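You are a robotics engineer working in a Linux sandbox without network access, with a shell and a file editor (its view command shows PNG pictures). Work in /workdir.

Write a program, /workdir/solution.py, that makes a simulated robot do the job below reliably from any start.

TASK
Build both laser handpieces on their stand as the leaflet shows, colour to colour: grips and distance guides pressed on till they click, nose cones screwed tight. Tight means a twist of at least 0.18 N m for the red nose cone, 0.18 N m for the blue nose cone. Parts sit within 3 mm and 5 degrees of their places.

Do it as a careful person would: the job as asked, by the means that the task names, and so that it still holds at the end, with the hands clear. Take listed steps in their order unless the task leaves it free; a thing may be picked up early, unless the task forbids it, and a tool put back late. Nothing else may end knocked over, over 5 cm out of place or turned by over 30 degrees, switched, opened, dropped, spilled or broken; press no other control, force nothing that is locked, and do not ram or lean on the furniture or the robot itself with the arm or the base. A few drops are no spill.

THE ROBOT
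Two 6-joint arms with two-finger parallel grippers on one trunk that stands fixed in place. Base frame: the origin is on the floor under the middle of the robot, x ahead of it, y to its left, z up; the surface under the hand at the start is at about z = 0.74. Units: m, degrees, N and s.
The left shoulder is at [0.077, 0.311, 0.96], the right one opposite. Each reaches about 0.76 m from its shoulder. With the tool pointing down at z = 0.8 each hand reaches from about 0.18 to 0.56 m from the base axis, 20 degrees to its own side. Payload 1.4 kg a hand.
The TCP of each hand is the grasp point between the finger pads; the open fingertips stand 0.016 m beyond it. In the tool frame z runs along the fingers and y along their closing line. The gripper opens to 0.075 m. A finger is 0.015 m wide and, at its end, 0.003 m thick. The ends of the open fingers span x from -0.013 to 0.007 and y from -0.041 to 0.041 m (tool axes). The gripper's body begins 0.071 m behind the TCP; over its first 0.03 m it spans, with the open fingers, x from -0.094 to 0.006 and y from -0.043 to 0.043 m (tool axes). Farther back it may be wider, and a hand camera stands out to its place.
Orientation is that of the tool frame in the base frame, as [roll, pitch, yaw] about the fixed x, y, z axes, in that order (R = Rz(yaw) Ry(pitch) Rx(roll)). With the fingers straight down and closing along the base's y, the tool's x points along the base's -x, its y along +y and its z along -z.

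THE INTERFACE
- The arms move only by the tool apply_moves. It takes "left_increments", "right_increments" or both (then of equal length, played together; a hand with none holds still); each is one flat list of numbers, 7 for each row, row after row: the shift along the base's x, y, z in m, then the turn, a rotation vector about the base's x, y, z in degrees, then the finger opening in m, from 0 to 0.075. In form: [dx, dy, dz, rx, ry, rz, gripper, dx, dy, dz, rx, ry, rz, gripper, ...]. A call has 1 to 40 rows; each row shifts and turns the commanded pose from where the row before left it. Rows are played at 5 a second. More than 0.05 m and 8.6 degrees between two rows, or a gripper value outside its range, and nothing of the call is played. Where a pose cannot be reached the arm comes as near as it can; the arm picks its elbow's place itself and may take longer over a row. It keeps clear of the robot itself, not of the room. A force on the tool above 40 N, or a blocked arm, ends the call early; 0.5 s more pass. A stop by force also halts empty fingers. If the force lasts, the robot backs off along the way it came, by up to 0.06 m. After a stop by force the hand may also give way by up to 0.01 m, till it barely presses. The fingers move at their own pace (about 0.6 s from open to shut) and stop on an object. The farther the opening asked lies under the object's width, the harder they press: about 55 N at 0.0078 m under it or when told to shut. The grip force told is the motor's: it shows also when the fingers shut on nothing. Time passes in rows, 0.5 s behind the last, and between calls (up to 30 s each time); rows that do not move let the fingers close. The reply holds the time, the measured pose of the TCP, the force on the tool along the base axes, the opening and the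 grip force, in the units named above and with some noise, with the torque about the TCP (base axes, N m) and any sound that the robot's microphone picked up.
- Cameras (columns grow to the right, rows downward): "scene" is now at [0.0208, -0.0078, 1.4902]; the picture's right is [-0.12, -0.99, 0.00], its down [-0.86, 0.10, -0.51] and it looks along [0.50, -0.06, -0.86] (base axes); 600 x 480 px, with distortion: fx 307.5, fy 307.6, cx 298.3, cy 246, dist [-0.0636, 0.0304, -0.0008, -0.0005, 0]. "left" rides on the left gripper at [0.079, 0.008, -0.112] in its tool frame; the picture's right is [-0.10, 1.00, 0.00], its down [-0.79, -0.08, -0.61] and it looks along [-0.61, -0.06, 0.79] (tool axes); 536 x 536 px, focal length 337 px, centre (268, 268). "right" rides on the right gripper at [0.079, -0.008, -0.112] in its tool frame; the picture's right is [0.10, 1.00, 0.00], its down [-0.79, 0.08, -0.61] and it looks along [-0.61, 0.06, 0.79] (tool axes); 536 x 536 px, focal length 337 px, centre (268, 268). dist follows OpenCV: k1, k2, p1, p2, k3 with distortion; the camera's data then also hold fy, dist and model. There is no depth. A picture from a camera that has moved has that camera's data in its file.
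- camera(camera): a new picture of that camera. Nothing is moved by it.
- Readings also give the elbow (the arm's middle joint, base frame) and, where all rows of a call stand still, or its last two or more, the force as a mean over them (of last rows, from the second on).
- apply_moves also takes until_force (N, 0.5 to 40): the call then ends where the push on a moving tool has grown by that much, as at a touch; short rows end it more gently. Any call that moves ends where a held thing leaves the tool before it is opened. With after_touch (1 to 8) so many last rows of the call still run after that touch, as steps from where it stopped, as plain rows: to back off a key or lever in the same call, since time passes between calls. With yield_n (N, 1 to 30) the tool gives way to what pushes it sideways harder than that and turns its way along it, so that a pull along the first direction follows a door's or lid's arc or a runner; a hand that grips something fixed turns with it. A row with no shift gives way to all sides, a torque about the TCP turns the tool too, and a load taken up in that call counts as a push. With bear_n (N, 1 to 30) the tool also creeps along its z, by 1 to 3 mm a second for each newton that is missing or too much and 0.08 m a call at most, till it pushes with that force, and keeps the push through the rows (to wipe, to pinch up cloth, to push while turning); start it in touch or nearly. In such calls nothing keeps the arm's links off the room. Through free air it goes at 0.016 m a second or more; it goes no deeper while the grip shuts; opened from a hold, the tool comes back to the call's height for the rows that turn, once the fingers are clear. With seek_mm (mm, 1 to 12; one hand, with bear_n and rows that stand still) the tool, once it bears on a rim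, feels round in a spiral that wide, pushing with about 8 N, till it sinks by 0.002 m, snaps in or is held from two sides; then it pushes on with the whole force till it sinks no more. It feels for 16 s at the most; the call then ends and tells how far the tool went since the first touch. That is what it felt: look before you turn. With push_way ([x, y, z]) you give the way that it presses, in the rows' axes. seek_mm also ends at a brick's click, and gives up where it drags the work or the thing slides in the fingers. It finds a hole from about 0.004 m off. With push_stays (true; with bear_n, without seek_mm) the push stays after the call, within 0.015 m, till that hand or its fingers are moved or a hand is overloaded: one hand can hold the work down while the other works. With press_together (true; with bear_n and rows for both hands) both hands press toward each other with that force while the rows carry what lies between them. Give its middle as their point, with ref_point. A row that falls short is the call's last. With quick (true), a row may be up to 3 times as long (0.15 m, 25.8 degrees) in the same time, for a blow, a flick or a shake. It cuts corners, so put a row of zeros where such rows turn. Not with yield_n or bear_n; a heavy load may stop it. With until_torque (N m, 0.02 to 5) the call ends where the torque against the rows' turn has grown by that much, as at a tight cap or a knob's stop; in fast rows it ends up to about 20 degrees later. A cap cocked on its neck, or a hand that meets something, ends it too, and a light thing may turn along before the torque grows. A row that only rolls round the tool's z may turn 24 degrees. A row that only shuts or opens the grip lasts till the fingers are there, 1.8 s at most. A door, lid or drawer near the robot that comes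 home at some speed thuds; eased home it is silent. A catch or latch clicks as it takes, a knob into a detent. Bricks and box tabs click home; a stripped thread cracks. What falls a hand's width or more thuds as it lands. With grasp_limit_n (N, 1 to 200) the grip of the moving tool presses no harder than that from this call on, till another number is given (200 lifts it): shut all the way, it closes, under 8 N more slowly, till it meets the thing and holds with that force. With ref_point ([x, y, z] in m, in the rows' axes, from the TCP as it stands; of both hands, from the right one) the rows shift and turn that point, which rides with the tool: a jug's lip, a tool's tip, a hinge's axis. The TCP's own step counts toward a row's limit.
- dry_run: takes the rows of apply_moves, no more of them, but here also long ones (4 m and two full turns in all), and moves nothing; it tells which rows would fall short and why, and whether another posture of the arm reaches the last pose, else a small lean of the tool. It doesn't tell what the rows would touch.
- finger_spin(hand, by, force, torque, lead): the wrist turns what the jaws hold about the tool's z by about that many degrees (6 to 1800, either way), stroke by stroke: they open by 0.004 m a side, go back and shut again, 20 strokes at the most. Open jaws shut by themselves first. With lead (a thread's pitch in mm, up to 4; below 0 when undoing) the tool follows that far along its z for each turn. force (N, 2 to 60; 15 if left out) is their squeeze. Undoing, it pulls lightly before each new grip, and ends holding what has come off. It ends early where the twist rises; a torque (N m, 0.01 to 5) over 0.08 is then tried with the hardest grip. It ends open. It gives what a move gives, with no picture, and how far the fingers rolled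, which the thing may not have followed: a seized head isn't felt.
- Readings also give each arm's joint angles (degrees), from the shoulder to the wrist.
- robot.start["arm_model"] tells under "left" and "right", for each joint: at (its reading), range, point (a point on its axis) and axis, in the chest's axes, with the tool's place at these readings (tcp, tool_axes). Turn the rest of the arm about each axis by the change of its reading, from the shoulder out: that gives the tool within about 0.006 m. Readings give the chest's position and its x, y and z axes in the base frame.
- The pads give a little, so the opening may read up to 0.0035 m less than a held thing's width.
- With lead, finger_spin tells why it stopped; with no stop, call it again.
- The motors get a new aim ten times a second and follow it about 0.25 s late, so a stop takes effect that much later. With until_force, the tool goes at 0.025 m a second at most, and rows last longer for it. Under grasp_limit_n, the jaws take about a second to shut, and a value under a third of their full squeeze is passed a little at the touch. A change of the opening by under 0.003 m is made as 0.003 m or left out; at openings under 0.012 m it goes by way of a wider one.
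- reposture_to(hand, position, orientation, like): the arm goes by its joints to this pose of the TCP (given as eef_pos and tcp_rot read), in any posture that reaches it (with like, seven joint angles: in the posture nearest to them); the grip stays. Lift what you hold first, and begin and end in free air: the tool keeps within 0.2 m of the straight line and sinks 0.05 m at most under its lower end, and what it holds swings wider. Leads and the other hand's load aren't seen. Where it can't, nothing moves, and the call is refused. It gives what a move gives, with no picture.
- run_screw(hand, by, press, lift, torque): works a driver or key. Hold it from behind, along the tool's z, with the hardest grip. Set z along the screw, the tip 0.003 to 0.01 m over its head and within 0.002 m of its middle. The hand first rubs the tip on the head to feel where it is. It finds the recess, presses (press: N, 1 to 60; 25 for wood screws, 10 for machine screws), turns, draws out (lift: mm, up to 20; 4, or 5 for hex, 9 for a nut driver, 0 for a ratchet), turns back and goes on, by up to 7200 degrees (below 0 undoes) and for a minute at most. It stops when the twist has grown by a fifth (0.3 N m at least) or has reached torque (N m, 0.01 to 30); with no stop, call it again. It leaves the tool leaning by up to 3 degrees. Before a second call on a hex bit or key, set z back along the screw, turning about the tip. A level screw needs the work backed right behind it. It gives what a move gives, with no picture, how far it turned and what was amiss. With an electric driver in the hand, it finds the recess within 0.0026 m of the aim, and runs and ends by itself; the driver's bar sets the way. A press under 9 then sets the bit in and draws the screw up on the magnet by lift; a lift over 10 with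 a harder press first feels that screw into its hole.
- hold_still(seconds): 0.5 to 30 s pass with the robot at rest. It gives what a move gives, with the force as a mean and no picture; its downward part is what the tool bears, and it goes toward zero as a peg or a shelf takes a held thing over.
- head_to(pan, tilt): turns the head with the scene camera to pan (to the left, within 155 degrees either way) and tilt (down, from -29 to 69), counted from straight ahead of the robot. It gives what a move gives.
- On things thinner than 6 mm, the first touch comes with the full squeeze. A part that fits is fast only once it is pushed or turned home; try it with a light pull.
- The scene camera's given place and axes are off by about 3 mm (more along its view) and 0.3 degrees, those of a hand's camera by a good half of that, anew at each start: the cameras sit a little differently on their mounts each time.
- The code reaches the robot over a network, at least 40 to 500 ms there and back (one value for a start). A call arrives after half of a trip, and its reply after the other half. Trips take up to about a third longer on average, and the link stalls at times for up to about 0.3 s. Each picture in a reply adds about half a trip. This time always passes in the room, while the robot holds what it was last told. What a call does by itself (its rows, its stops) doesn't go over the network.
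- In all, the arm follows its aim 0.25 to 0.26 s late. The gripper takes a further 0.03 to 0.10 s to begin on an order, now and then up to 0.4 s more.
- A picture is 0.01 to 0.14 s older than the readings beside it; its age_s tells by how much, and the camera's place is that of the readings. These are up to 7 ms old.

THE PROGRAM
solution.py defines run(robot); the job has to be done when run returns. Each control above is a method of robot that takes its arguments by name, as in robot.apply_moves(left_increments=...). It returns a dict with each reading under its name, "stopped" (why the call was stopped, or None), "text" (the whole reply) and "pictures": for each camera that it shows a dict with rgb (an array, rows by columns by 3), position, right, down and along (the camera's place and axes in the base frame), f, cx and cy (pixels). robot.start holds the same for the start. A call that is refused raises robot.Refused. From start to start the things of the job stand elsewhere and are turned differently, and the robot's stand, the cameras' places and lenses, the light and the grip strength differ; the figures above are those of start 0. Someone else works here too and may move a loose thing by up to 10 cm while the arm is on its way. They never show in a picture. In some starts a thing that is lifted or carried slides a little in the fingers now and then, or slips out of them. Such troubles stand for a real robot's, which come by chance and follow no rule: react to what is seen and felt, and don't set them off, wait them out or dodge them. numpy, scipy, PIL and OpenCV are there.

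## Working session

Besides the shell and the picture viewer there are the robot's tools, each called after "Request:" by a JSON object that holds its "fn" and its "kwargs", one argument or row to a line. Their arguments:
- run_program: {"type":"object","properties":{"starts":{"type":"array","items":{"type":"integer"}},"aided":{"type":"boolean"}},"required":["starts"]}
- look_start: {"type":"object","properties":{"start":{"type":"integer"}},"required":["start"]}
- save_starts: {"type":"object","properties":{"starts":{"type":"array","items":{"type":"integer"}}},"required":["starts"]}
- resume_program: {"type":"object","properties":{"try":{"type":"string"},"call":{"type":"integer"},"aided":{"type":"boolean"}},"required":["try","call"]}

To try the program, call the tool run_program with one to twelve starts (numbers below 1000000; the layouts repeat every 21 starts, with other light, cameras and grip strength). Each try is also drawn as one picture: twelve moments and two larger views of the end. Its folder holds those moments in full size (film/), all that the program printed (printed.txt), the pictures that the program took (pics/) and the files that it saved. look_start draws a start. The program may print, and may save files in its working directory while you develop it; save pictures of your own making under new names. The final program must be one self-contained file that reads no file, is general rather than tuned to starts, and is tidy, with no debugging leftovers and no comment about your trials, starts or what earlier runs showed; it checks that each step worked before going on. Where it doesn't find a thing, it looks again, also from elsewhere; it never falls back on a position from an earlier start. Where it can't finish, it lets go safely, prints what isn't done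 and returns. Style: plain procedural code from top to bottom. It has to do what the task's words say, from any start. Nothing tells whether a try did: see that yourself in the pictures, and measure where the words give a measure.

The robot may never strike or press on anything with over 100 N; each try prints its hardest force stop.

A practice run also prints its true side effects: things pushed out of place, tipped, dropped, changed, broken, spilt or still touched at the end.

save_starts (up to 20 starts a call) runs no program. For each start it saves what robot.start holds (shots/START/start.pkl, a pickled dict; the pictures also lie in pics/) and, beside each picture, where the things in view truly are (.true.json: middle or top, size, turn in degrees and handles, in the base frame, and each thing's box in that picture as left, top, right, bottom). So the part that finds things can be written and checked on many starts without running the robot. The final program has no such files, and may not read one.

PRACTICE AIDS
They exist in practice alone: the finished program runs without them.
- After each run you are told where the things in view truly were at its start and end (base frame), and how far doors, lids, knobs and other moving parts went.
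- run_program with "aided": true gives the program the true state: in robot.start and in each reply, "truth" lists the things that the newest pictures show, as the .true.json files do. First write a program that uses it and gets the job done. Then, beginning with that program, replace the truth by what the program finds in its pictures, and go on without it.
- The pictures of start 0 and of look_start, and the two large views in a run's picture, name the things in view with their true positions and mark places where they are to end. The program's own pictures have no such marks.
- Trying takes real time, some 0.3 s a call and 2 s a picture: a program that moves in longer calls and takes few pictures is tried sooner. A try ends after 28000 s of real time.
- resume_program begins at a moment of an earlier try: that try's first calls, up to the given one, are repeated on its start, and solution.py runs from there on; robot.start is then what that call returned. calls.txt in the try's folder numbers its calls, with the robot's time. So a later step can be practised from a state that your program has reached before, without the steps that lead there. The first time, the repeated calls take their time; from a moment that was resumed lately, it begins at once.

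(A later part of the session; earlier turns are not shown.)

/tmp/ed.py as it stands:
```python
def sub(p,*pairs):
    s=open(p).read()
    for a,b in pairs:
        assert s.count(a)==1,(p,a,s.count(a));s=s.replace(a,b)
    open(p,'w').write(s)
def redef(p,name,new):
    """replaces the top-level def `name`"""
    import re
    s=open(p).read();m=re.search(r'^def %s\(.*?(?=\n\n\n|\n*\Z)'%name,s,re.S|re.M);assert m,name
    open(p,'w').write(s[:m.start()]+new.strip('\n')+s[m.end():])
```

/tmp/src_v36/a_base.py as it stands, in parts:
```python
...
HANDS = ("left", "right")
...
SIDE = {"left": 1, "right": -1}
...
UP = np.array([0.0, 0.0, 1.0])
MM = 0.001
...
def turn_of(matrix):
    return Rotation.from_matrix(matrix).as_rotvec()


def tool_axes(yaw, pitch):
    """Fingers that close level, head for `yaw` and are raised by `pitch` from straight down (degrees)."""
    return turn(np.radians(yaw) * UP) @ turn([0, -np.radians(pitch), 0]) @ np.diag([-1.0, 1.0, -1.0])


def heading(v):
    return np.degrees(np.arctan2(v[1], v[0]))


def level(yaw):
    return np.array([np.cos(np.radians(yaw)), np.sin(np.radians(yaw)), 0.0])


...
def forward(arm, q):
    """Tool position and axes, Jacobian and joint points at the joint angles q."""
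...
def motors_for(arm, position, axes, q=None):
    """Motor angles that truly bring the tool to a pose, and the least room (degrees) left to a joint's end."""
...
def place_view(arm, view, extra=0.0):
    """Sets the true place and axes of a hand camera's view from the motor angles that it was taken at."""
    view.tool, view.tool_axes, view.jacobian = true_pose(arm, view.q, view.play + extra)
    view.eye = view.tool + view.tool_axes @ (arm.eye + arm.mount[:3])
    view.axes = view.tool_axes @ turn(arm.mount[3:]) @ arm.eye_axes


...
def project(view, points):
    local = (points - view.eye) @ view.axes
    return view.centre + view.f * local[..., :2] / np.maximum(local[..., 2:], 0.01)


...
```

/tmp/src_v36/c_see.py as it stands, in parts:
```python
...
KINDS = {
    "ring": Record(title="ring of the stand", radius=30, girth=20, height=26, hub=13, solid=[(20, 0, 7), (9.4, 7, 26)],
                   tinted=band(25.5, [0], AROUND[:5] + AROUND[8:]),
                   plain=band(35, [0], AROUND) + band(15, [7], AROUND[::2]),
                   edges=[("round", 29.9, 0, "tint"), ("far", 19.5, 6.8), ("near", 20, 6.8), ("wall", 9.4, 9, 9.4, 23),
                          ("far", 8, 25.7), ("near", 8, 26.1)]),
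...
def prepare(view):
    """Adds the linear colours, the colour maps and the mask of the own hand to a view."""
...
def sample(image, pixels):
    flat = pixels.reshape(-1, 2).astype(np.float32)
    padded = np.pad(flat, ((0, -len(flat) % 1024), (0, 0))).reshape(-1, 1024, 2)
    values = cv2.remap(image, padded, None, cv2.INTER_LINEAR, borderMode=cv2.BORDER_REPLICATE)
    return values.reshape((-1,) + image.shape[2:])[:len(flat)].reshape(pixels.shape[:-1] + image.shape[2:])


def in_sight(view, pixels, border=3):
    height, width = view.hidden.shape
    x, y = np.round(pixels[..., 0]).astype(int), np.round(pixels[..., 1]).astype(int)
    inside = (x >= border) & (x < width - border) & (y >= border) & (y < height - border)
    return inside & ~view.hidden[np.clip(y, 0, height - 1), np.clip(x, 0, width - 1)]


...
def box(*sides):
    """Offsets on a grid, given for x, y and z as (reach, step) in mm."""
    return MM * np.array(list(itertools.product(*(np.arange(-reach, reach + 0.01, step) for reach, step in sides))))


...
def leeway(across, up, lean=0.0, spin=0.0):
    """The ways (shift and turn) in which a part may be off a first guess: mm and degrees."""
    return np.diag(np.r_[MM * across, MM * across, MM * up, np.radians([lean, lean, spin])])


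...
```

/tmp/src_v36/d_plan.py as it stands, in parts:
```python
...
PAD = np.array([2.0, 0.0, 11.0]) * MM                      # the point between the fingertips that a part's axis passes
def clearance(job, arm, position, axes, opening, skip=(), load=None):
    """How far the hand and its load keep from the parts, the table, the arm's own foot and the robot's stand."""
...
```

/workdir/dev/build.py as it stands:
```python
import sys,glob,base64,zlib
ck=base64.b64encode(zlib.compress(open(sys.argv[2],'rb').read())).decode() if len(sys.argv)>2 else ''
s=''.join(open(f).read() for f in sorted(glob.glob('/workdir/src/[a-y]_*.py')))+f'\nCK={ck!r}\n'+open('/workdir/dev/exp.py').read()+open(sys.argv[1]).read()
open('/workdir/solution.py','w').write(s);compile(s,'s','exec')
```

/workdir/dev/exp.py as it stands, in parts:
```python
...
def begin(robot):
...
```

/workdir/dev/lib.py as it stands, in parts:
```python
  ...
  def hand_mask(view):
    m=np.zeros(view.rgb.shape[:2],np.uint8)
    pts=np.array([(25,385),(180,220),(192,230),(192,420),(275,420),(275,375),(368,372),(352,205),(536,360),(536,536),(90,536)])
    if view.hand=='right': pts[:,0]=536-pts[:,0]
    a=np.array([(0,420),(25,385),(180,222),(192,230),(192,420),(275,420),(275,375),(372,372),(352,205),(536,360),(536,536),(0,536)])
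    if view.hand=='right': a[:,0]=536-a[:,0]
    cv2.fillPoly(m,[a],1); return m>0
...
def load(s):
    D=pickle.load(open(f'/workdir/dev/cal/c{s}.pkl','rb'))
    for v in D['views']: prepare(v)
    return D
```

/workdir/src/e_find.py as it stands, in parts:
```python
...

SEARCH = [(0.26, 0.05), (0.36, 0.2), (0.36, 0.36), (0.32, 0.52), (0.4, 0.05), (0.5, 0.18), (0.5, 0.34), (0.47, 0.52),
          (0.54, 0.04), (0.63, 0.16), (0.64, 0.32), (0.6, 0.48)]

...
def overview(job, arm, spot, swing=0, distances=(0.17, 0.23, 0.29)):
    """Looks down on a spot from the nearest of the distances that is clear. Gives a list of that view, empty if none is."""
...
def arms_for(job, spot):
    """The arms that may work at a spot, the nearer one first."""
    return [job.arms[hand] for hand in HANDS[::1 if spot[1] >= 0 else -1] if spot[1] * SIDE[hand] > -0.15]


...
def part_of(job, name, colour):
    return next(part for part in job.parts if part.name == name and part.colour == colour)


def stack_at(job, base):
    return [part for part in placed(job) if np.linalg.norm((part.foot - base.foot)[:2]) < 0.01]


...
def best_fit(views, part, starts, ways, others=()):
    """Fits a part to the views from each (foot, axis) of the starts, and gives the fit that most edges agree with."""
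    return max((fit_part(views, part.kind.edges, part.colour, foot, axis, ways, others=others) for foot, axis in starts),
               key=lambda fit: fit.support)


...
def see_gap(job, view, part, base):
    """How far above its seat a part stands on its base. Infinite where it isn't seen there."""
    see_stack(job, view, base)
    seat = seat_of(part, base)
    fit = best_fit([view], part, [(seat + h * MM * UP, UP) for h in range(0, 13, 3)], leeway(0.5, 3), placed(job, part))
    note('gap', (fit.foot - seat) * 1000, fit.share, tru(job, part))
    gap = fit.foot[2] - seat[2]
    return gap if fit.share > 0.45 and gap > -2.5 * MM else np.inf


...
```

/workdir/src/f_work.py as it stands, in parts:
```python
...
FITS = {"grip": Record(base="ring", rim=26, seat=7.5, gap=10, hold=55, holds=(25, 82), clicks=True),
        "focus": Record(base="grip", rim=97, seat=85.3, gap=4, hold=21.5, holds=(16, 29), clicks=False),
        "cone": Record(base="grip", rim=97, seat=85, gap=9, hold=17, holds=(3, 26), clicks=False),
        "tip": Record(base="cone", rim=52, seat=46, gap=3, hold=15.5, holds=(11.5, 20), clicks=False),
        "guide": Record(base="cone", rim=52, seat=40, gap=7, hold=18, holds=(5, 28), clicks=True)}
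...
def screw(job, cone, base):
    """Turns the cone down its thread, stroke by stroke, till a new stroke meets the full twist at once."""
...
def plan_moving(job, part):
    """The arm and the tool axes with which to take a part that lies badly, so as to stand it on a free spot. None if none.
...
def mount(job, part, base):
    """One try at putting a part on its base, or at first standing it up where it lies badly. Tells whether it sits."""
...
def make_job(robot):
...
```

View /tmp/m.png

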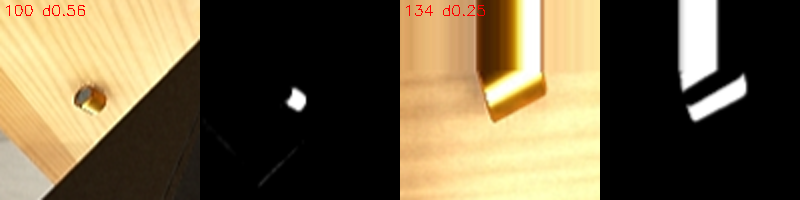

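```bash
cd /workdir && cat /tmp/rt.py; cat dev/lay.py; cat > /tmp/cov.py <<'E'
exec(open('/workdir/dev/lib.py').read())
def note(*a): pass
n,job=pickle.load(open('/workdir/runs/037_start142/ck_before_tipred.pkl','rb'))
for p in job.parts: p.kind=KINDS[p.name]
L=pickle.load(open('/workdir/runs/037_start142/log.pkl','rb'))
V0={v.hand:v for v in L['pics']}
def park(job,arm): return True
POSE={}
def travel(job,arm,p,a): POSE[arm.hand]=(p,a);return True
def look(job,arm):
    v=copy.copy(V0[arm.hand]);v.q=motors_for(arm,*POSE[arm.hand],arm.home)[0];v.grip=0.04;place_view(arm,v);v.hidden=hand_mask(v);return v
import copy
xs=np.arange(0.2,0.76,0.03);ys=np.arange(0.0,0.66,0.03)
G=np.array([[x,y,0.75] for x in xs for y in ys])
def cover(S):
    C=np.zeros(len(G),int)
    for x,y,*sw in S:
      for side in(1,-1):
        spot=np.array([x,side*y,0.74]);vs=overview(job,arms_for(job,spot)[0],spot,side*sw[0] if sw else 0)
        if not vs: print('none',x,side*y)
        for v in vs: C+=in_sight(v,project(v,G),15)&(np.linalg.norm(G-v.eye,axis=1)<0.42)
    for x,r in zip(xs,C.reshape(len(xs),-1)): print('%.2f'%x,' '.join(str(c or '.') for c in r))
if __name__=='__main__' and len(sys.argv)<2:
    cover(SEARCH)
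    print('views / graspable of 4 headings')
    part=[p for p in job.parts if p.name=='tip' and not p.mounted][0]
    for x in (0.2,0.23,0.26,0.29,0.32):
        row=[]
        for y in (0.06,0.12,0.18,0.24,0.3,0.36,0.42,0.48,0.54):
            spot=np.array([x,y,0.749]);nv=sum(len(overview(job,a,spot,s)) for a in arms_for(job,spot) for s in(45,0,-45));k=0
            for yaw in(0,45,90,135):
                part.foot,part.axis,part.tried,part.found,part.higher=spot,level(yaw),[],True,0;k+=plan_moving(job,part) is not None
            row.append(f'{nv}/{k}')
        print(x,*row,flush=True)
E
time timeout 550 python3 /tmp/cov.py
```

```text
exec(open('/workdir/dev/lib.py').read());exec(open('/workdir/dev/lay.py').read())
def note(*a): pass
rng=np.random.default_rng(int(sys.argv[1]));import collections;C=collections.Counter()
for k in range(40):
    s=rng.integers(21);job=layout(s);job.taken=[p.foot for p in job.parts]
    for p in job.parts: p.mounted=p.name=='ring';p.along=0;p.higher=0;p.tried=[]
    name=list(FITS)[k%5];part=next(p for p in job.parts if p.name==name);ring=part_of(job,'ring',['red','blue'][k%2])
    for n in list(FITS)[:k%5]:
        for c,p in zip(('red','blue'),[p for p in job.parts if p.name==n]): p.colour=c;p.foot=seat_of(p,part_of(job,FITS[n].base,c))
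    while True:
        c=part.foot+rng.random()*(ring.foot-part.foot)+rng.normal(0,0.03,3);c[2]=0.742
        if min(np.linalg.norm((c-p.foot)[:2])-p.kind.girth*MM for p in job.parts if p is not part)>part.kind.height*MM/2+0.01: break
    dip=np.radians(16*(name=='cone'));part.axis=np.cos(dip)*level(rng.random()*360)-np.sin(dip)*UP
    if name=='focus' and k%3==0: part.axis=-UP
    part.foot=c-part.kind.hub*MM*part.axis;part.foot[2]=0.742+underside(part.kind,part.axis)
    log=[];t0=time.time()
    for it in range(5):
        how=plan_moving(job,part)
        if how is None: log.append('NONE');break
        arm,axes=how;pos=grip_point(part,axes,wide(part,0.008))-axes@PAD
        part.own=axes.T@(part.foot-pos);part.own[1]=0;part.own_axis=unit(axes.T@part.axis*[1,0,1]);arm.held=part;part.tried=[]
        p2,a2=resting_pose(job,arm);ax=a2@part.own_axis;tilt=np.degrees(np.arccos(ax[2]));arm.held=None
        log.append('%s roll%d pitch%d -> %s tilt %d'%(arm.hand[0],np.degrees(np.arcsin(axes[2,1])),np.degrees(np.arcsin(-axes[2,0])),p2[:2].round(2),tilt))
        part.foot=p2+a2@part.own
        if tilt<steady(part.kind):
            part.axis=UP;part.foot[2]=0.74;h=plan(job,part,part_of(job,FITS[name].base,ring.colour));log.append('UP' if h else 'NOPLAN');break
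        part.axis=np.cos(dip)*level(heading(ax))-np.sin(dip)*UP;part.foot[2]=0.74+underside(part.kind,part.axis)
    C[log[-1],len(log)]+=1
    print(s,name,c[:2],'%.0fs'%(time.time()-t0),' | '.join(log))
print(C)
def layout(s):
    S=pickle.load(open(f'/workdir/shots/{s}/start.pkl','rb'));T={}
    for s2 in (s,s+21,s+42):
        for f in sorted(glob.glob(f'/workdir/shots/{s2}/**/*.true.json',recursive=True),key=lambda f:'scene' not in f):
            j=json.load(open(f));j=j if isinstance(j,list) else j.get('things',j)
            for t in j:
                n=t['name']
                if n=='tip lens' and n in T and np.linalg.norm(np.subtract(T[n]['centre'],t['centre']))>0.02: n+='2'
                T.setdefault(n,t)
    job=Record(arms={h:make_arm(S,h) for h in HANDS},parts=[],T=T,table=0.74,taken=[])
    for (n,c),f in true_feet(T).items():
        n='tip' if n.startswith('tip') else n
        job.parts.append(Record(name=n,kind=KINDS[n],colour=c,foot=f,axis=UP,found=True))
    return job
0.20 2 2 2 2 1 1 . . . . . . . . . . . . . 1 1 1 1
0.23 2 2 2 2 2 1 . . . . . . . . . . . 1 1 1 1 1 1
0.26 4 3 3 3 3 2 . . . . . . . . . . 1 1 1 1 1 1 1
0.29 4 5 4 3 3 3 1 1 2 1 1 1 1 1 2 2 2 2 1 1 1 1 1
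0.32 6 6 5 4 4 3 3 2 2 2 2 1 1 2 2 2 2 2 2 1 1 1 1
0.35 4 6 6 5 3 3 3 2 2 2 2 2 3 2 2 2 2 2 2 1 2 2 1
0.38 6 5 6 6 4 4 2 2 2 2 2 2 3 2 2 2 2 2 3 3 2 1 1
0.41 6 6 6 6 6 5 3 2 2 2 2 2 3 2 2 3 3 3 3 3 3 2 1
0.44 10 7 5 5 6 7 4 5 4 3 3 3 3 4 4 4 4 3 2 3 2 2 2
0.47 6 8 6 4 5 5 5 3 4 4 4 4 4 4 4 4 4 4 2 2 2 2 1
0.50 6 6 6 7 6 4 5 3 4 4 3 4 4 5 4 3 4 4 1 2 2 1 1
0.53 6 7 6 5 6 5 4 2 4 4 3 4 4 5 5 4 4 4 3 2 2 2 1
0.56 6 7 6 5 5 5 6 3 3 3 3 4 4 3 3 3 3 3 3 3 2 1 2
0.59 5 6 6 4 5 5 6 4 4 4 3 4 5 3 4 4 4 2 3 3 2 1 1
0.62 4 4 2 3 4 6 6 4 4 3 5 5 5 3 4 4 4 2 3 2 2 2 1
0.65 4 1 2 3 4 4 4 3 4 3 5 6 5 4 3 4 4 2 1 2 1 1 1
0.68 2 1 2 3 3 4 3 2 3 3 5 5 3 3 2 2 2 2 1 1 1 1 1
0.71 1 1 2 3 3 3 3 2 2 3 3 3 2 2 2 1 2 2 2 . 1 1 1
0.74 1 . 1 3 3 3 2 2 2 3 3 3 2 2 2 1 2 2 2 . . . .
views / graspable of 4 headings
0.2 6/4 6/4 3/4 3/4 3/4 3/4 3/4 3/4 3/4
0.23 6/4 6/4 3/4 3/4 3/4 3/4 3/4 3/4 3/4
0.26 6/4 6/4 3/4 3/4 3/4 3/4 3/4 3/4 3/4
0.29 6/4 6/4 3/4 3/4 3/4 3/4 3/4 3/4 3/4
0.32 6/4 6/4 3/4 3/4 3/4 3/4 3/4 3/4 3/4
real	0m28.302s
user	0m28.379s
sys	0m0.120s
```

```bash
cd /workdir && cat > /tmp/cov2.py <<'E'
import sys;sys.argv.append('x')
exec(open('/tmp/cov.py').read())
xs=np.arange(0.17,0.42,0.03);G=np.array([[x,y,0.75] for x in xs for y in ys])
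cover(SEARCH+[(0.22,0.2),(0.22,0.32),(0.22,0.44)])
print();cover(SEARCH+[(0.22,0.25),(0.22,0.4)])
E
python3 /tmp/cov2.py
cat > /tmp/o7.py <<'E'
exec(open('/workdir/dev/lib.py').read())
def note(*a): pass
R={}
for d in sorted(glob.glob('/workdir/runs/03[1567]_start*')):
    try: L=pickle.load(open(d+'/log.pkl','rb'))
    except Exception as e: continue
    for i,v in enumerate(L['pics']):
        if v.held is not None or v.tag not in('tip','focus','cone'): continue
        P=[Record(name=a,kind=KINDS[a],colour=b,foot=c,axis=UP) for a,b,c in v.parts if c is not None]
        for base in [p for p in P if p.name==FITS[v.tag].base and p.foot[2]>0.76]:
            seat=base.foot+FITS[v.tag].seat*MM*UP
            if np.linalg.norm(v.tool-seat)>0.13 or np.abs(project(v,seat)-268).max()>200: continue
            v=prepare(v);col='gold' if v.tag=='tip' else base.colour;part=Record(kind=KINDS[v.tag],colour=col)
            O=[p for p in P if not(p.name==v.tag and p.colour==col)]
            fb=best_fit([v],base,[(f,UP) for f in base.foot+box((3,3),(3,3),(0,1))],leeway(3,0.7),[p for p in P if p is not base])
            if fb.share<0.5: continue
            seat=fb.foot+FITS[v.tag].seat*MM*UP
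            fit=best_fit([v],part,[(seat+h*MM*UP,UP) for h in range(0,13,3)],leeway(0.5,3),O)
            if fit.share<0.35: continue
            r,h,_=part.kind.tinted[-1];front=heading(v.eye-fit.foot)
            t=sample(v.tint[col],project(v,np.array([fit.foot+MM*(h*UP+r*level(front+a)) for a in range(-50,51,10)]))).mean()
            R.setdefault(v.tag,[]).append((round(float(t),2),round(float(fit.share),2),round((fit.foot-seat)[2]*1000,1),int(fit.support),d[-12:],i))
for k,r in R.items():
    print(k,len(r))
    for x in sorted(r)[:22]:
        if x[0]<0.6: print('  ',*x)
E
time python3 /tmp/o7.py | cut -c1-100
```

```text
0.17 4 4 4 3 2 3 2 2 2 1 1 1 1 2 2 2 2 1 1 1 1 1 1
0.20 4 4 4 4 2 3 2 2 2 2 1 1 2 2 2 2 2 1 1 2 2 2 2
0.23 4 4 4 4 3 3 2 2 2 2 3 3 2 2 2 2 2 3 2 2 2 2 2
0.26 6 5 5 3 5 4 2 2 2 3 3 3 3 2 2 2 3 3 1 1 2 2 2
0.29 4 5 4 3 5 5 3 3 4 4 4 4 4 3 4 4 4 4 2 1 1 1 1
0.32 6 6 5 5 6 5 4 4 4 3 5 4 3 3 4 3 4 4 4 2 1 1 1
0.35 4 6 7 7 5 5 4 4 3 3 5 5 5 3 3 3 3 4 4 2 3 2 1
0.38 6 6 7 8 6 5 3 3 3 3 5 5 5 3 3 2 3 4 5 5 3 2 1
0.41 7 7 7 7 8 6 3 2 3 3 4 4 5 3 3 3 3 3 5 4 4 3 1

0.17 2 2 3 3 2 2 1 1 1 1 1 . 1 1 1 1 1 1 1 1 1 . .
0.20 2 3 3 3 2 2 1 1 1 1 2 2 2 1 1 1 1 1 1 2 2 2 1
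0.23 4 3 3 3 3 2 1 1 2 2 2 2 2 2 2 1 1 2 2 2 2 2 2
0.26 6 5 4 4 4 3 1 1 2 2 2 2 2 2 2 1 2 2 2 2 2 2 2
0.29 6 7 5 4 4 3 2 2 4 3 3 3 3 3 4 3 3 2 1 2 2 2 2
0.32 8 7 6 4 4 3 4 3 4 3 4 3 3 3 4 3 3 2 2 1 1 1 1
0.35 4 6 6 5 3 3 4 3 4 3 4 4 5 3 3 3 3 3 2 1 2 2 1
0.38 6 5 6 6 4 5 3 3 3 3 4 4 5 3 3 3 3 3 4 3 2 1 1
0.41 6 6 6 6 6 6 4 3 3 3 3 4 5 3 2 4 4 4 4 3 3 2 1
focus 68
   0.0 0.39 6.9 8 036_start137 40
   0.17 0.36 12.1 50 036_start137 74
   0.37 0.4 11.0 48 037_start142 29
cone 277
   0.06 0.82 1.6 9 036_start129 140
   0.1 0.35 4.8 22 037_start138 67
   0.1 0.4 3.3 26 037_start138 82
   0.1 0.4 3.3 26 037_start138 87
   0.1 0.43 3.5 28 037_start138 112
   0.1 0.48 3.4 31 037_start138 102
   0.11 0.41 3.2 26 037_start138 107
   0.11 0.44 3.5 29 037_start138 117
   0.11 0.45 4.5 29 037_start138 132
   0.11 0.45 4.5 30 037_start138 167
   0.14 0.45 4.7 29 037_start138 127
   0.14 0.47 4.9 29 037_start138 157
   0.15 0.35 3.5 22 037_start138 92
   0.15 0.46 5.0 29 037_start138 152
   0.16 0.47 3.5 31 037_start138 147
   0.17 0.43 4.8 28 037_start138 122
   0.18 0.43 4.7 27 037_start138 162
   0.18 0.69 0.8 22 036_start135 217
   0.18 0.79 0.9 24 031_start117 56
   0.18 0.97 1.6 28 031_start127 56
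   0.19 0.44 5.0 27 037_start138 142
   0.2 0.67 0.8 26 036_start135 269
tip 81
   0.0 0.35 4.1 24 036_start129 291
   0.0 0.36 -5.1 17 036_start129 257
   0.0 0.36 0.7 22 037_start142 101
   0.0 0.36 4.1 24 036_start129 307
   0.0 0.36 5.3 31 037_start142 91
   0.0 0.36 9.0 9 036_start129 283
   0.0 0.37 -4.4 19 036_start129 265
   0.0 0.38 -0.3 22 036_start129 301
   0.0 0.4 -0.0 24 037_start142 96
   0.0 0.4 9.7 23 037_start142 111
   0.0 0.4 12.7 35 037_start142 102
   0.0 0.4 15.5 13 036_start129 268
   0.0 0.41 -1.8 24 037_start142 115
   0.0 0.41 6.0 4 036_start129 250
   0.0 0.42 -0.7 24 036_start129 295
   0.0 0.43 1.3 20 036_start129 308
   0.0 0.43 13.2 38 037_start142 103
   0.0 0.45 -2.6 26 036_start129 148
   0.0 0.45 11.5 40 036_start129 279
   0.0 0.45 15.3 40 036_start129 318
   0.0 0.48 -2.1 27 037_start142 95
   0.0 0.49 -0.6 30 037_start142 92
real	2m32.851s
user	2m29.663s
sys	0m2.580s
```

```bash
cd /workdir && sed -i 's/^for k,r in R.items():/pickle.dump(R,open("\/tmp\/o7.pkl","wb"))\nfor k,r in []:/' /tmp/o7.py && python3 /tmp/o7.py && python3 - <<'E'
import pickle,numpy as np
R=pickle.load(open('/tmp/o7.pkl','rb'))
for k,r in R.items():
    good=[x for x in r if x[4].startswith('031') and x[3]>30 and x[1]>0.45]
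    print(k,len(good),'031 lowest tint',[x[:4] for x in sorted(good)[:4]],'lowest share',sorted(x[1] for x in good)[:4])
    print('    others',[x[:4]+(x[4][-3:],) for x in sorted(r) if x[1]>0.47 and x[0]<0.3 and not x[4].startswith('031')][:16])
E
```

```text
focus 24 031 lowest tint [(1.0, 0.77, np.float64(1.7), 83), (1.0, 0.79, np.float64(1.0), 83), (1.0, 0.81, np.float64(0.8), 85), (1.0, 0.83, np.float64(0.4), 87)] lowest share [0.77, 0.79, 0.81, 0.83]
    others []
cone 100 031 lowest tint [(0.37, 0.95, np.float64(1.0), 47), (0.73, 0.87, np.float64(0.6), 68), (0.83, 0.7, np.float64(0.8), 48), (0.89, 0.72, np.float64(7.0), 109)] lowest share [0.58, 0.61, 0.64, 0.65]
    others [(0.06, 0.82, np.float64(1.6), 9, '129'), (0.1, 0.48, np.float64(3.4), 31, '138'), (0.18, 0.69, np.float64(0.8), 22, '135'), (0.2, 0.67, np.float64(0.8), 26, '135'), (0.22, 0.48, np.float64(4.7), 27, '138'), (0.27, 0.69, np.float64(0.7), 29, '135'), (0.28, 0.81, np.float64(1.3), 19, '132')]
tip 24 031 lowest tint [(1.0, 0.75, np.float64(0.4), 48), (1.0, 0.79, np.float64(-0.5), 48), (1.0, 0.79, np.float64(-0.1), 48), (1.0, 0.81, np.float64(-0.4), 50)] lowest share [0.75, 0.79, 0.79, 0.81]
    others [(0.0, 0.48, np.float64(-2.1), 27, '142'), (0.0, 0.49, np.float64(-0.6), 30, '142'), (0.0, 0.76, np.float64(7.6), 16, '129'), (0.11, 1.0, np.float64(5.6), 18, '142'), (0.17, 1.0, np.float64(6.0), 9, '142')]
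```

```bash
cd /workdir && cat > /tmp/o8.py <<'E'
exec(open('/workdir/dev/lib.py').read())
n,job=pickle.load(open('/workdir/runs/037_start143/ck_before_tipblue.pkl','rb'))
for p in job.parts: p.kind=KINDS[p.name]
arm=job.arms['left'];base=part_of(job,'grip','red');point=base.foot+0.096*UP
print(np.degrees(arm.range).T,np.degrees(arm.offset),base.foot)
for yaw in (34,28.27,22,10,-20,-60,-103):
    ax=tool_axes(yaw,15);q,room=motors_for(arm,point-ax@PAD,ax,arm.home)
    print(yaw,np.degrees(q),round(room,1),np.linalg.svd(forward(arm,q)[2]*np.array([1,1,1,.2,.2,.2])[:,None])[1][-1].round(3),round(clearance(job,arm,point-ax@PAD,ax,0.056,stack_at(job,base)),3))
E
python3 /tmp/o8.py; grep -c 'out of reach' runs/0[23]*_start*/printed.txt | grep -v ':0' | tr '\n' ' '; ls runs/037_start143 | head -30; head -3 runs/037_start143/calls.txt; grep -h '^strokes' runs/03[01]*/printed.txt | awk '{print $2,$3,int($4-$5)}' | sort | uniq -c
```

```text
[[-148.  -88.   25.  -88.    2. -118.]
 [ 173.  118.  158.   88.  178.  118.]] [ 0.81 -0.31 -0.04  2.62  2.03 -1.55] [ 0.45 -0.    0.77]
34 [ 36.76  55.35  46.17  70.71 101.82  72.78] 8.5 0.035 0.03
28.27 [ 36.75  54.58  47.64  68.59 101.27  66.9 ] 9.1 0.037 0.03
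22 [ 36.75  53.81  49.11  66.41 100.5   60.51] 9.6 0.038 0.03
10 [36.73 52.56 51.52 62.71 98.61 48.39] 10.6 0.04 0.03
-20 [36.65 50.69 55.18 56.82 92.05 18.77] 12.1 0.044 0.03
-60 [ 36.53  50.87  54.82  57.43  81.84 -20.09] 11.9 0.043 0.03
-103 [ 36.44  54.54  47.71  68.52  73.89 -63.18] 9.1 0.037 0.03
runs/027_start100/printed.txt:6 runs/027_start101/printed.txt:1 runs/027_start102/printed.txt:1 runs/027_start106/printed.txt:3 runs/027_start107/printed.txt:1 runs/027_start108/printed.txt:3 runs/027_start109/printed.txt:3 runs/027_start110/printed.txt:5 runs/031_start121/printed.txt:2 runs/031_start123/printed.txt:3 runs/032_start132/printed.txt:10 runs/033_start130/printed.txt:2 runs/033_start131/printed.txt:2 runs/033_start132/printed.txt:1 runs/033_start133/printed.txt:8 runs/035_start128/printed.txt:1 runs/035_start132/printed.txt:1 runs/037_start143/printed.txt:2 calls.txt
ck_before_coneblue.pkl
ck_before_conered.pkl
ck_before_focusblue.pkl
ck_before_focusred.pkl
ck_before_gripblue.pkl
ck_before_gripred.pkl
ck_before_guideblue.pkl
ck_before_guidered.pkl
ck_before_tipblue.pkl
ck_before_tipred.pkl
film
film.png
log.pkl
pics
printed.txt
solution.py
1 1.9 s apply_moves
2 2.2 s camera
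3 4.8 s apply_moves
      9 left 15 132
      1 left 25 132
      1 left 30 132
      1 left 35 120
      2 left 35 132
      1 left 40 108
      1 left 40 90
      1 left 40 96
      3 right 15 132
      1 right 25 132
      2 right 30 132
      1 right 50 120
```

```bash
cd /workdir && grep -B2 -A2 'out of reach' runs/031_start12[13]/printed.txt | cut -c1-260 | sed 's/(\[.*//' | head -30; cat > solution.py <<'E'
def run(robot):
    print(robot.start["text"])
    r=robot.camera(camera="scene");r=robot.camera(camera="left")
    print(robot.dry_run(left_increments=[0,0,0,0,0,4,0.054])["text"])
    print(robot.dry_run(left_increments=[0,0,0,0,0,-4,0.054])["text"])
E
```

```text
runs/031_start121/printed.txt-stroke 0 132.68 265.42 0.10 37.80 
runs/031_start121/printed.txt-stroke 0 134.01 399.42 0.03 37.80 
runs/031_start121/printed.txt:   #230 right hand out of reach, approached as far as the arm can: row 1 (row 1: the arm can't take that pose from this posture; short by 0.0 m and 3.0 degrees)
runs/031_start121/printed.txt-stroke 0 131.17 530.59 0.06 37.80 
runs/031_start121/printed.txt-stroke 0 131.11 661.70 0.09 37.80 
runs/031_start121/printed.txt:   #241 right hand out of reach, approached as far as the arm can: row 1 (row 1: the arm can't take that pose from this posture; short by 0.0 m and 3.0 degrees)
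runs/031_start121/printed.txt-stroke 0 129.77 791.47 0.05 37.80 
runs/031_start121/printed.txt-stroke 0 129.75 921.22 0.06 37.80 
--
runs/031_start123/printed.txt-stack grip [-0.54 -0.1  -0.78] 0.93 152.01
runs/031_start123/printed.txt-stroke 0 119.55 119.55 0.03 37.80 
runs/031_start123/printed.txt:   #215 left hand out of reach, approached as far as the arm can: row 1 (row 1: the arm can't take that pose from this posture; short by 0.0 m and 3.0 degrees)
runs/031_start123/printed.txt-stroke 0 118.44 237.99 0.08 38.00 
runs/031_start123/printed.txt-stroke 0 117.92 355.90 0.08 38.00 
--
runs/031_start123/printed.txt-stack grip [-0.   -0.15  0.04] 0.86 144.44
runs/031_start123/printed.txt-stroke 0 131.54 131.54 0.06 37.80 
runs/031_start123/printed.txt:   #323 left hand out of reach, approached as far as the arm can: row 1 (row 1: the arm can't take that pose from this posture; short by 0.0 m and 3.0 degrees)
runs/031_start123/printed.txt-stroke 0 131.01 262.55 0.07 38.00 
runs/031_start123/printed.txt:   #329 left hand out of reach, approached as far as the arm can: row 1 (row 1: the arm can't take that pose from this posture; short by 0.0 m and 4.0 degrees)
runs/031_start123/printed.txt-stroke 0 130.59 393.14 0.07 38.20 
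runs/031_start123/printed.txt-stroke 0 130.39 523.53 0.09 37.80 
```

Request:
{"fn": "resume_program", "kwargs": {
  "try": "037_start143",
  "call": 403
}}

```text
start 143: the program ran to its end; ended at 790 s after 4 calls; force stops 0; side effects: hp cone red is still touched; picture: runs/038_start143/film.png
truly, at the start (base frame, m): handpiece stand middle [0.522, -0.001, 0.762], turned 5.0 degrees; red focus lens middle [0.48, -0.245, 0.757], turned -90.0 degrees; tip lens middle [0.525, -0.265, 0.752], turned -90.0 degrees; blue focus lens middle [0.48, -0.335, 0.757], turned -90.0 degrees; tip lens middle [0.525, -0.315, 0.752], turned -90.0 degrees; red handpiece grip middle [0.565, 0.165, 0.792], turned -90.0 degrees; red nose cone middle [0.485, 0.255, 0.77], turned -90.0 degrees; red distance guide middle [0.57, -0.348, 0.771], turned -90.0 degrees; blue handpiece grip middle [0.565, 0.255, 0.792], turned -90.0 degrees; blue nose cone middle [0.485, 0.165, 0.77], turned -90.0 degrees; blue distance guide middle [0.57, -0.232, 0.771], turned -90.0 degrees; optics tray middle [0.525, -0.29, 0.747], turned -90.0 degrees; grip tray middle [0.525, 0.21, 0.747], turned -90.0 degrees
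truly, at the end (base frame, m): handpiece stand middle [0.522, -0.001, 0.762], turned 5.0 degrees; tip lens middle [0.525, -0.265, 0.752], turned -90.0 degrees; tip lens middle [0.525, -0.315, 0.752], turned -90.0 degrees; red handpiece grip middle [0.464, -0.001, 0.816], turned -113.0 degrees; red nose cone middle [0.464, -0.001, 0.879], turned -77.0 degrees; red distance guide middle [0.57, -0.348, 0.771], turned -90.0 degrees; blue handpiece grip middle [0.579, 0.01, 0.816], turned -117.0 degrees; blue nose cone middle [0.579, 0.01, 0.878], turned -136.0 degrees; blue distance guide middle [0.57, -0.232, 0.771], turned -90.0 degrees; grip tray middle [0.525, 0.21, 0.747], turned -90.0 degrees; optics tray middle [0.525, -0.29, 0.747], turned -90.0 degrees; handpiece leaflet middle [0.781, -0.093, 0.873], turned -93.0 degrees
time: 787.9
left_eef_pos: [0.4587, -0.0065, 0.8705]
left_tcp_rot: [176.2, 22.3, 78.9]
left_contact_force: [0.9, 2.2, 7.7]
left_ft_torque: [0.16, 0.97, 0.06]
left_grip_width: 0.0383
left_finger_force: 49.8
left_joint angles: [35.8, 47.7, 0.0, 61.7, 57.3, 71.6, -62.4]
left_elbow: [0.2351, 0.1739, 1.1381]
right_eef_pos: [0.3466, -0.4305, 0.9849]
right_tcp_rot: [179.1, 34.8, 179.2]
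right_contact_force: [-0.3, 0.0, -0.6]
right_ft_torque: [0.02, 0.01, 0.02]
right_grip_width: 0.04
right_finger_force: 0.1
right_joint angles: [-30.2, -10.2, 0.0, 116.2, 43.2, 72.8, -25.0]
right_elbow: [0.037, -0.2871, 1.2199]
left joints allow a turn about the tool's z of: [50.0, -190.0]
chest position: [-0.0002, -0.0001, 0.9602]
chest axes: [[1.0, 0.0, 0.0], [0.0, 1.0, 0.0], [0.0, 0.0, 1.0]]
head pan, tilt: [-3.3, 66.3]
every row is in reach
every row is in reach
```

```bash
cd /workdir; awk 'NR>=336 && NR<=413 {printf "%s:%.1f ", $1, $2-p} {p=$2}' runs/037_start143/calls.txt; echo; sed -n 1,12p runs/038_start143/calls.txt | cut -c1-100; tail -3 runs/038_start143/calls.txt
```

```text
336:2.8 337:0.3 338:2.8 339:0.3 340:3.5 341:1.2 342:1.2 343:1.2 344:1.6 345:6.3 346:1.4 347:5.4 348:1.2 349:1.2 350:2.0 351:5.6 352:2.0 353:5.3 354:1.4 355:1.2 356:1.2 357:1.2 358:1.4 359:5.4 360:1.7 361:5.4 362:1.6 363:1.4 364:1.2 365:1.3 366:1.9 367:5.6 368:1.4 369:5.2 370:1.8 371:1.3 372:1.2 373:1.3 374:2.0 375:5.6 376:1.4 377:5.3 378:1.6 379:1.6 380:1.2 381:1.2 382:1.2 383:1.5 384:5.6 385:1.4 386:5.2 387:1.6 388:1.4 389:1.2 390:1.2 391:1.2 392:1.9 393:5.7 394:1.4 395:5.2 396:1.6 397:1.4 398:1.2 399:1.2 400:1.2 401:1.2 402:1.9 403:5.7 404:1.1 405:5.3 406:1.4 407:3.2 408:1.4 409:3.0 410:1.2 411:1.6 412:1.6 413:1.4 
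1 1.9 s apply_moves
2 2.2 s camera
3 4.8 s apply_moves
4 5.1 s camera
5 7.7 s apply_moves
6 8.0 s camera
7 10.5 s apply_moves
8 10.8 s camera
9 13.4 s apply_moves
10 13.7 s camera
11 16.9 s apply_moves
12 17.2 s camera
405 788.6 s camera
406 789.0 s dry_run
407 789.4 s dry_run
```

```bash
cd /workdir && cat > /tmp/e3.py <<'E'
exec(open('/tmp/ed.py').read())
E='src/e_find.py'
sub(E,('''SEARCH = [(0.26, 0.05), (0.36, 0.2), (0.36, 0.36), (0.32, 0.52), (0.4, 0.05), (0.5, 0.18), (0.5, 0.34), (0.47, 0.52),
          (0.54, 0.04), (0.63, 0.16), (0.64, 0.32), (0.6, 0.48)]''','''SEARCH = [(0.22, 0.25), (0.22, 0.4), (0.26, 0.05), (0.36, 0.2), (0.36, 0.36), (0.32, 0.52), (0.4, 0.05),
          (0.5, 0.18), (0.5, 0.34), (0.47, 0.52), (0.54, 0.04), (0.63, 0.16), (0.64, 0.32), (0.6, 0.48)]'''),
('''    gap = fit.foot[2] - seat[2]
    return gap if fit.share > 0.45 and gap > -2.5 * MM else np.inf
''','''    gap, facing = fit.foot[2] - seat[2], heading(view.eye - seat)
    top_band = fit.foot + MM * np.array([r * level(facing + angle) + h * UP for r, h, angle in part.kind.tinted[-3:]])
    tinted = sample(view.tint[part.colour], project(view, top_band)).mean() > 0.25
    return gap if tinted and fit.share > 0.5 and gap > -2.5 * MM else np.inf
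'''))
E
python3 /tmp/e3.py; grep checkpoint runs/037_start143/printed.txt | grep cone; cat > dev/scr.py <<'E'
_send=send
def send(job,arm,commands,*a,**o):
    want=commands[-1];ok=_send(job,arm,commands,*a,**o)
    if getattr(job,'verbose',0):
        p0,r0=forward(arm,want)[:2];p1,r1=forward(arm,arm.q)[:2]
        print('     s%d'%len(commands),'g%.0f'%(arm.grip*1000),'q-c',np.degrees(arm.q-want).round(1),'dp',((p1-p0)*1000).round(1),'dr',np.degrees(turn_of(r1@r0.T)).round(1),'F',job.reply[arm.hand+'_contact_force'],'T',job.reply[arm.hand+'_ft_torque'])
    return ok
def run(robot):
    job=begin(robot);job.steps=[]
    part,base=part_of(job,'cone','red'),part_of(job,'grip','red')
    mount(job,part,base);job.verbose=1
    print(screw(job,part,base));print(' '*2500)
E
python3 dev/build.py dev/scr.py runs/037_start143/ck_before_conered.pkl
```

```text
checkpoint before_coneblue 198
checkpoint before_conered 308
```

Request:
{"fn": "resume_program", "kwargs": {
  "try": "037_start143",
  "call": 308,
  "aided": true
}}

```text
start 143: the program ran to its end; ended at 798 s after 98 calls; force stops 1, the hardest at 40 N; side effects: none; picture: runs/039_start143/film.png
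truly, at the start (base frame, m): handpiece stand middle [0.522, -0.001, 0.762], turned 5.0 degrees; red focus lens middle [0.48, -0.245, 0.757], turned -90.0 degrees; tip lens middle [0.525, -0.265, 0.752], turned -90.0 degrees; blue focus lens middle [0.48, -0.335, 0.757], turned -90.0 degrees; tip lens middle [0.525, -0.315, 0.752], turned -90.0 degrees; red handpiece grip middle [0.565, 0.165, 0.792], turned -90.0 degrees; red nose cone middle [0.485, 0.255, 0.77], turned -90.0 degrees; red distance guide middle [0.57, -0.348, 0.771], turned -90.0 degrees; blue handpiece grip middle [0.565, 0.255, 0.792], turned -90.0 degrees; blue nose cone middle [0.485, 0.165, 0.77], turned -90.0 degrees; blue distance guide middle [0.57, -0.232, 0.771], turned -90.0 degrees; optics tray middle [0.525, -0.29, 0.747], turned -90.0 degrees; grip tray middle [0.525, 0.21, 0.747], turned -90.0 degrees
truly, at the end (base frame, m): handpiece stand middle [0.522, -0.001, 0.762], turned 5.0 degrees; tip lens middle [0.525, -0.265, 0.752], turned -90.0 degrees; tip lens middle [0.525, -0.315, 0.752], turned -90.0 degrees; red handpiece grip middle [0.464, -0.001, 0.816], turned -115.0 degrees; red nose cone middle [0.464, -0.001, 0.878], turned -142.0 degrees; red distance guide middle [0.57, -0.348, 0.771], turned -90.0 degrees; blue handpiece grip middle [0.579, 0.01, 0.816], turned -117.0 degrees; blue nose cone middle [0.579, 0.01, 0.878], turned -136.0 degrees; blue distance guide middle [0.57, -0.232, 0.771], turned -90.0 degrees; grip tray middle [0.525, 0.21, 0.747], turned -90.0 degrees; optics tray middle [0.525, -0.29, 0.747], turned -90.0 degrees; handpiece leaflet middle [0.781, -0.093, 0.873], turned -93.0 degrees
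```

```bash
cd /workdir; awk '/^strokes/{p=1} p' runs/039_start143/printed.txt | sed 's/(\[.*//; s/  */ /g; s/\[ /[/g' | cut -c1-170 | grep -v '^ s1 g54.*XX' | awk '/ s2[0-9] | s1 g0|stroke|#/ || prev ~ /^stroke / {print} {prev=$0}' | head -64
```

```text
strokes left 15 28.28 -103.72 
 s1 g0 q-c [0.3 0.8 -0.9 1.4 -0.3 0.4] dp [-4.4 -1.1 -3.1] dr [0.4 1.2 0.1] F [1.9, -2.3, 2.7] T [0.01, 0.06, -0.04]
 s22 g0 q-c [0.1 -4.1 5.2 -5.2 1. 1.8] dp [4.8 -1.6 10.9] dr [-1.5 -3.3 1.8] F [-3.6, 3.2, 2.3] T [-0.19, 0.0, 0.03]
stroke 0 131.56 131.56 0.03 37.60 
 s1 g54 q-c [0.1 -3.9 5.6 -5.1 1. 1.4] dp [3.4 -0.6 8.2] dr [-1.2 -2.9 1.4] F [-1.8, 1.4, 0.9] T [0.0, 0.0, 0.01]
 s21 g54 q-c [0.1 -0.1 0.5 0.6 -0.5 0.3] dp [-5.1 0.4 -1.7] dr [0.1 1.1 0.1] F [-4.0, 2.8, -0.9] T [-0.05, 0.01, -0.06]
 s1 g0 q-c [0.1 0.1 0.2 0.8 -0.4 0.5] dp [-4.8 0.6 -2.2] dr [0.2 1.1 0.3] F [-1.8, 1.5, -0.4] T [0.07, 0.0, -0.05]
 s22 g0 q-c [0.2 -4.8 6.5 -6.2 1.1 1.9] dp [4.3 -1.6 11.2] dr [-1.7 -3.7 1.8] F [1.9, -0.1, 3.2] T [0.32, 0.91, 0.04]
stroke 0 132.03 263.59 0.04 37.80 
 s1 g54 q-c [0.2 -3.6 6.6 -5.7 1.1 1.6] dp [1.1 0.4 1. ] dr [-0.7 -2.4 1.5] F [0.2, 0.0, 1.0] T [-0.05, -0.05, 0.04]
 s21 g54 q-c [0.2 0.3 -0.2 0.8 -0.4 0.1] dp [-3.9 -0.5 -1.9] dr [0.2 1. -0.1] F [-4.6, 3.1, -1.1] T [-0.02, -0.06, 0.02]
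 s1 g0 q-c [0.1 0.5 0.1 0.8 -0.3 0.4] dp [-4.7 0.9 -4.9] dr [0.5 1.3 0.2] F [-2.8, 1.3, 0.0] T [-0.01, -0.12, 0.01]
 s22 g0 q-c [0.2 -4.6 6.1 -5.9 1.2 2. ] dp [4.3 -1.9 11.5] dr [-1.6 -3.6 1.9] F [-0.4, 2.2, 4.5] T [0.22, 0.74, 0.01]
stroke 0 132.24 395.83 0.01 38.00 
 s1 g54 q-c [0.2 -3.2 5.9 -4.8 1.2 1.8] dp [-0.2 1.5 0.1] dr [-0.2 -1.8 1.6] F [-1.1, 1.8, -0.4] T [-0.02, 0.02, 0.01]
 s21 g54 q-c [0.3 0.5 -0.3 0.7 -0.5 0.3] dp [-4.3 -2. -2.6] dr [0. 1. -0.1] F [1.1, -0.1, 0.1] T [-0.03, 0.04, -0.01]
 s1 g0 q-c [0.3 0.7 -0.8 1.4 -0.3 0.4] dp [-5.1 -0.9 -2.5] dr [0.4 1.2 0. ] F [-5.0, 2.1, 0.0] T [-0.21, -0.13, -0.02]
 s22 g0 q-c [0.2 -4.6 5.7 -5.5 1.1 1.9] dp [4.3 -2. 13.2] dr [-1.7 -3.5 1.8] F [-2.0, 2.8, 3.5] T [0.04, 0.46, 0.05]
stroke 0 131.48 527.31 0.05 38.20 
 s1 g54 q-c [0.2 -2.7 5.3 -4.6 1.1 1.6] dp [0.3 1.1 -1. ] dr [-0.2 -1.7 1.5] F [-0.7, 0.6, 0.3] T [0.01, 0.02, 0.06]
 s21 g54 q-c [0.3 0.1 0.2 0.7 -0.4 0.5] dp [-5.1 -1.2 -1.6] dr [0.1 0.9 0.1] F [-4.4, 3.1, -1.8] T [-0.07, -0.03, -0.06]
 s1 g0 q-c [0.2 0.6 -0.8 1.2 -0.5 0.4] dp [-4.1 -1.5 -1.6] dr [0.1 1. 0.1] F [-4.1, 2.8, 0.3] T [-0.06, -0.11, 0.01]
 s22 g0 q-c [0.2 -4.2 5.6 -5.5 1.3 1.9] dp [4.5 -1.7 10.4] dr [-1.3 -3.5 1.8] F [-2.7, 2.5, 3.1] T [-0.06, 0.21, 0.08]
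stroke 0 132.53 659.84 0.08 38.20 
 s1 g54 q-c [0.3 -2.7 5.5 -4.4 1.3 1.5] dp [-0.7 2. -2.2] dr [0.1 -1.6 1.4] F [-2.3, 0.3, 0.1] T [0.02, 0.01, 0.02]
 s21 g54 q-c [0.4 0.2 0.1 0.8 -0.4 0.6] dp [-5.8 -1.5 -2.3] dr [0.2 1.1 0.2] F [-4.7, 4.6, -0.3] T [-0.05, -0.03, -0.05]
 s1 g0 q-c [0.4 0.4 -0.2 1.3 -0.2 0.7] dp [-6.4 -0.2 -2.8] dr [0.6 1.3 0.3] F [-1.4, 0.6, 0.3] T [-0.06, -0.09, -0.04]
 s22 g0 q-c [0.2 -4.5 5.5 -5.4 0.9 2.2] dp [4.2 -2.7 13.7] dr [-1.8 -3.4 2. ] F [1.3, -0.4, 5.8] T [0.2, 0.76, 0.05]
stroke 0 131.64 791.48 0.05 38.20 
 #378 left hand out of reach, approached as far as the arm can: row 1 (row 1: the arm can't take that pose from this posture; short by 0.0 m and 3.0 degrees)
 s21 g54 q-c [0.4 -3. 9.1 -6.6 -0.5 -0.1] dp [-9. 0.7 -16. ] dr [-0.6 0. -0.5] F [-3.7, 2.1, -0.1] T [-0.05, 0.02, 0.0]
 s1 g0 q-c [0.5 -3.2 9.4 -5.8 -0.2 0.2] dp [-9.7 1.3 -15.1] dr [0. 0.4 -0.3] F [-2.2, 0.8, 0.3] T [0.04, 0.01, -0.04]
 s22 g0 q-c [0.2 -5.9 8.5 -7.8 -0.6 1.8] dp [0.7 -6. 11.8] dr [-3.5 -3.3 1.3] F [0.5, 0.9, 8.0] T [0.12, 0.9, 0.0]
stroke 0 131.18 922.65 0.00 38.00 
 #385 left hand out of reach, approached as far as the arm can: row 1 (row 1: the arm can't take that pose from this posture; short by 0.0 m and 5.0 degrees)
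 s21 g54 q-c [0.3 -3.6 13. -10. -0.5 -0.4] dp [-10.5 3. -27.5] dr [-0.7 -0.2 -0.7] F [-3.4, 2.9, -0.8] T [-0.03, 0.01, -0.04]
 s1 g0 q-c [0.1 -6.2 17.9 -11.8 0.4 0.2] dp [-7.7 6.2 -26.9] dr [0.2 -0.4 0.1] F [-0.2, -0.1, 1.8] T [-0.11, -0.08, 0.01]
 s22 g0 q-c [-0.2 -6.9 11. -10.2 -1.8 2. ] dp [0.9 -6.3 9.8] dr [-5. -3.2 1.8] F [-1.2, 1.8, 10.3] T [0.11, 0.91, 0.04]
stroke 0 130.52 1053.17 0.04 37.80 
 #394 stopped in row 2 (left hand): the force on the tool passed its limit at 40 N (the readings are from after the stop); the commanded pose is now the measured one
 s21 g54 q-c [-0. -1.3 1.9 -1.5 -0.2 -0.3] dp [-0.1 -0.5 2.8] dr [-0.7 -0.6 -0.3] F [-3.8, 4.1, -0.5] T [-0.03, -0.02, -0.03]
 s1 g0 q-c [-0.2 -0.6 0.1 -0.1 -0.1 -0. ] dp [1.4 0.6 4.4] dr [-0.4 -0.4 0.2] F [2.0, -1.1, 2.4] T [-0.04, 0.15, 0.03]
 #398 stopped in row 10 (left hand): the torque grew by the amount asked; the commanded pose is now the measured one
 s22 g0 q-c [0. -6.1 8.2 -13.4 19.5 84.6] dp [7.8 -3.1 16. ] dr [-1.4 2.3 85.6] F [-0.2, 0.9, 0.9] T [0.01, 0.0, -0.14]
stroke 1 46.94 1100.11 -0.14 37.80 
 s1 g54 q-c [-0. 0. 0. -0. 0. 0.6] dp [-0.1 -0.4 -0.1] dr [-0.2 0.1 0.6] F [-0.3, 0.9, 0.4] T [-0.02, 0.0, -0.06]
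 s1 g0 q-c [-0.1 -1.1 1.3 -0.6 -0.3 0.6] dp [-1.1 0.5 3.3] dr [-0.6 -0.1 0.6] F [-2.1, 1.9, 1.1] T [-0.15, -0.06, 0.04]
 #403 stopped in row 3 (left hand): the torque grew by the amount asked; the commanded pose is now the measured one
 s22 g0 q-c [0.7 -3. 2.4 -3.3 27.6 126.2] dp [4.1 -6.2 14.8] dr [-0.7 5.4 127. ] F [-2.1, 2.3, -1.1] T [0.08, 0.24, -0.2]
stroke 2 5.70 1105.81 -0.20 37.60 
 s1 g54 q-c [-0. 0.1 -0.6 0.8 -0. 0.7] dp [-0.5 0.1 1.6] dr [-0. 0.2 0.6] F [-2.8, 2.6, -0.6] T [-0.05, -0.04, -0.06]
```

```bash
cd /workdir && cat > dev/lim.py <<'E'
def run(robot):
    job=make_job(robot)
    for hand in HANDS:
        arm=job.arms[hand];p0,r0=forward(arm,arm.q)[:2];s=SIDE[hand]
        def ok(q):
            p,r=forward(arm,np.radians(q))[:2]
            t=robot.dry_run(**{hand+'_increments':[float(x) for x in np.r_[p-p0,np.degrees(turn_of(r@r0.T)),0.054]]})['text']
            return 'every row' in t
        for q5 in (50,74,90,106,130):
            row=[]
            for q6 in (-100,-63,-30,0,30,63,100):
                lo,hi=24,88
                for _ in range(5):
                    mid=(lo+hi)/2
                    if ok([s*20,50,60,mid,q5,q6]): lo=mid
                    else: hi=mid
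                row.append(int(lo))
            print(hand,q5,row)
E
python3 dev/build.py dev/lim.py
```

```text
(no output)
```

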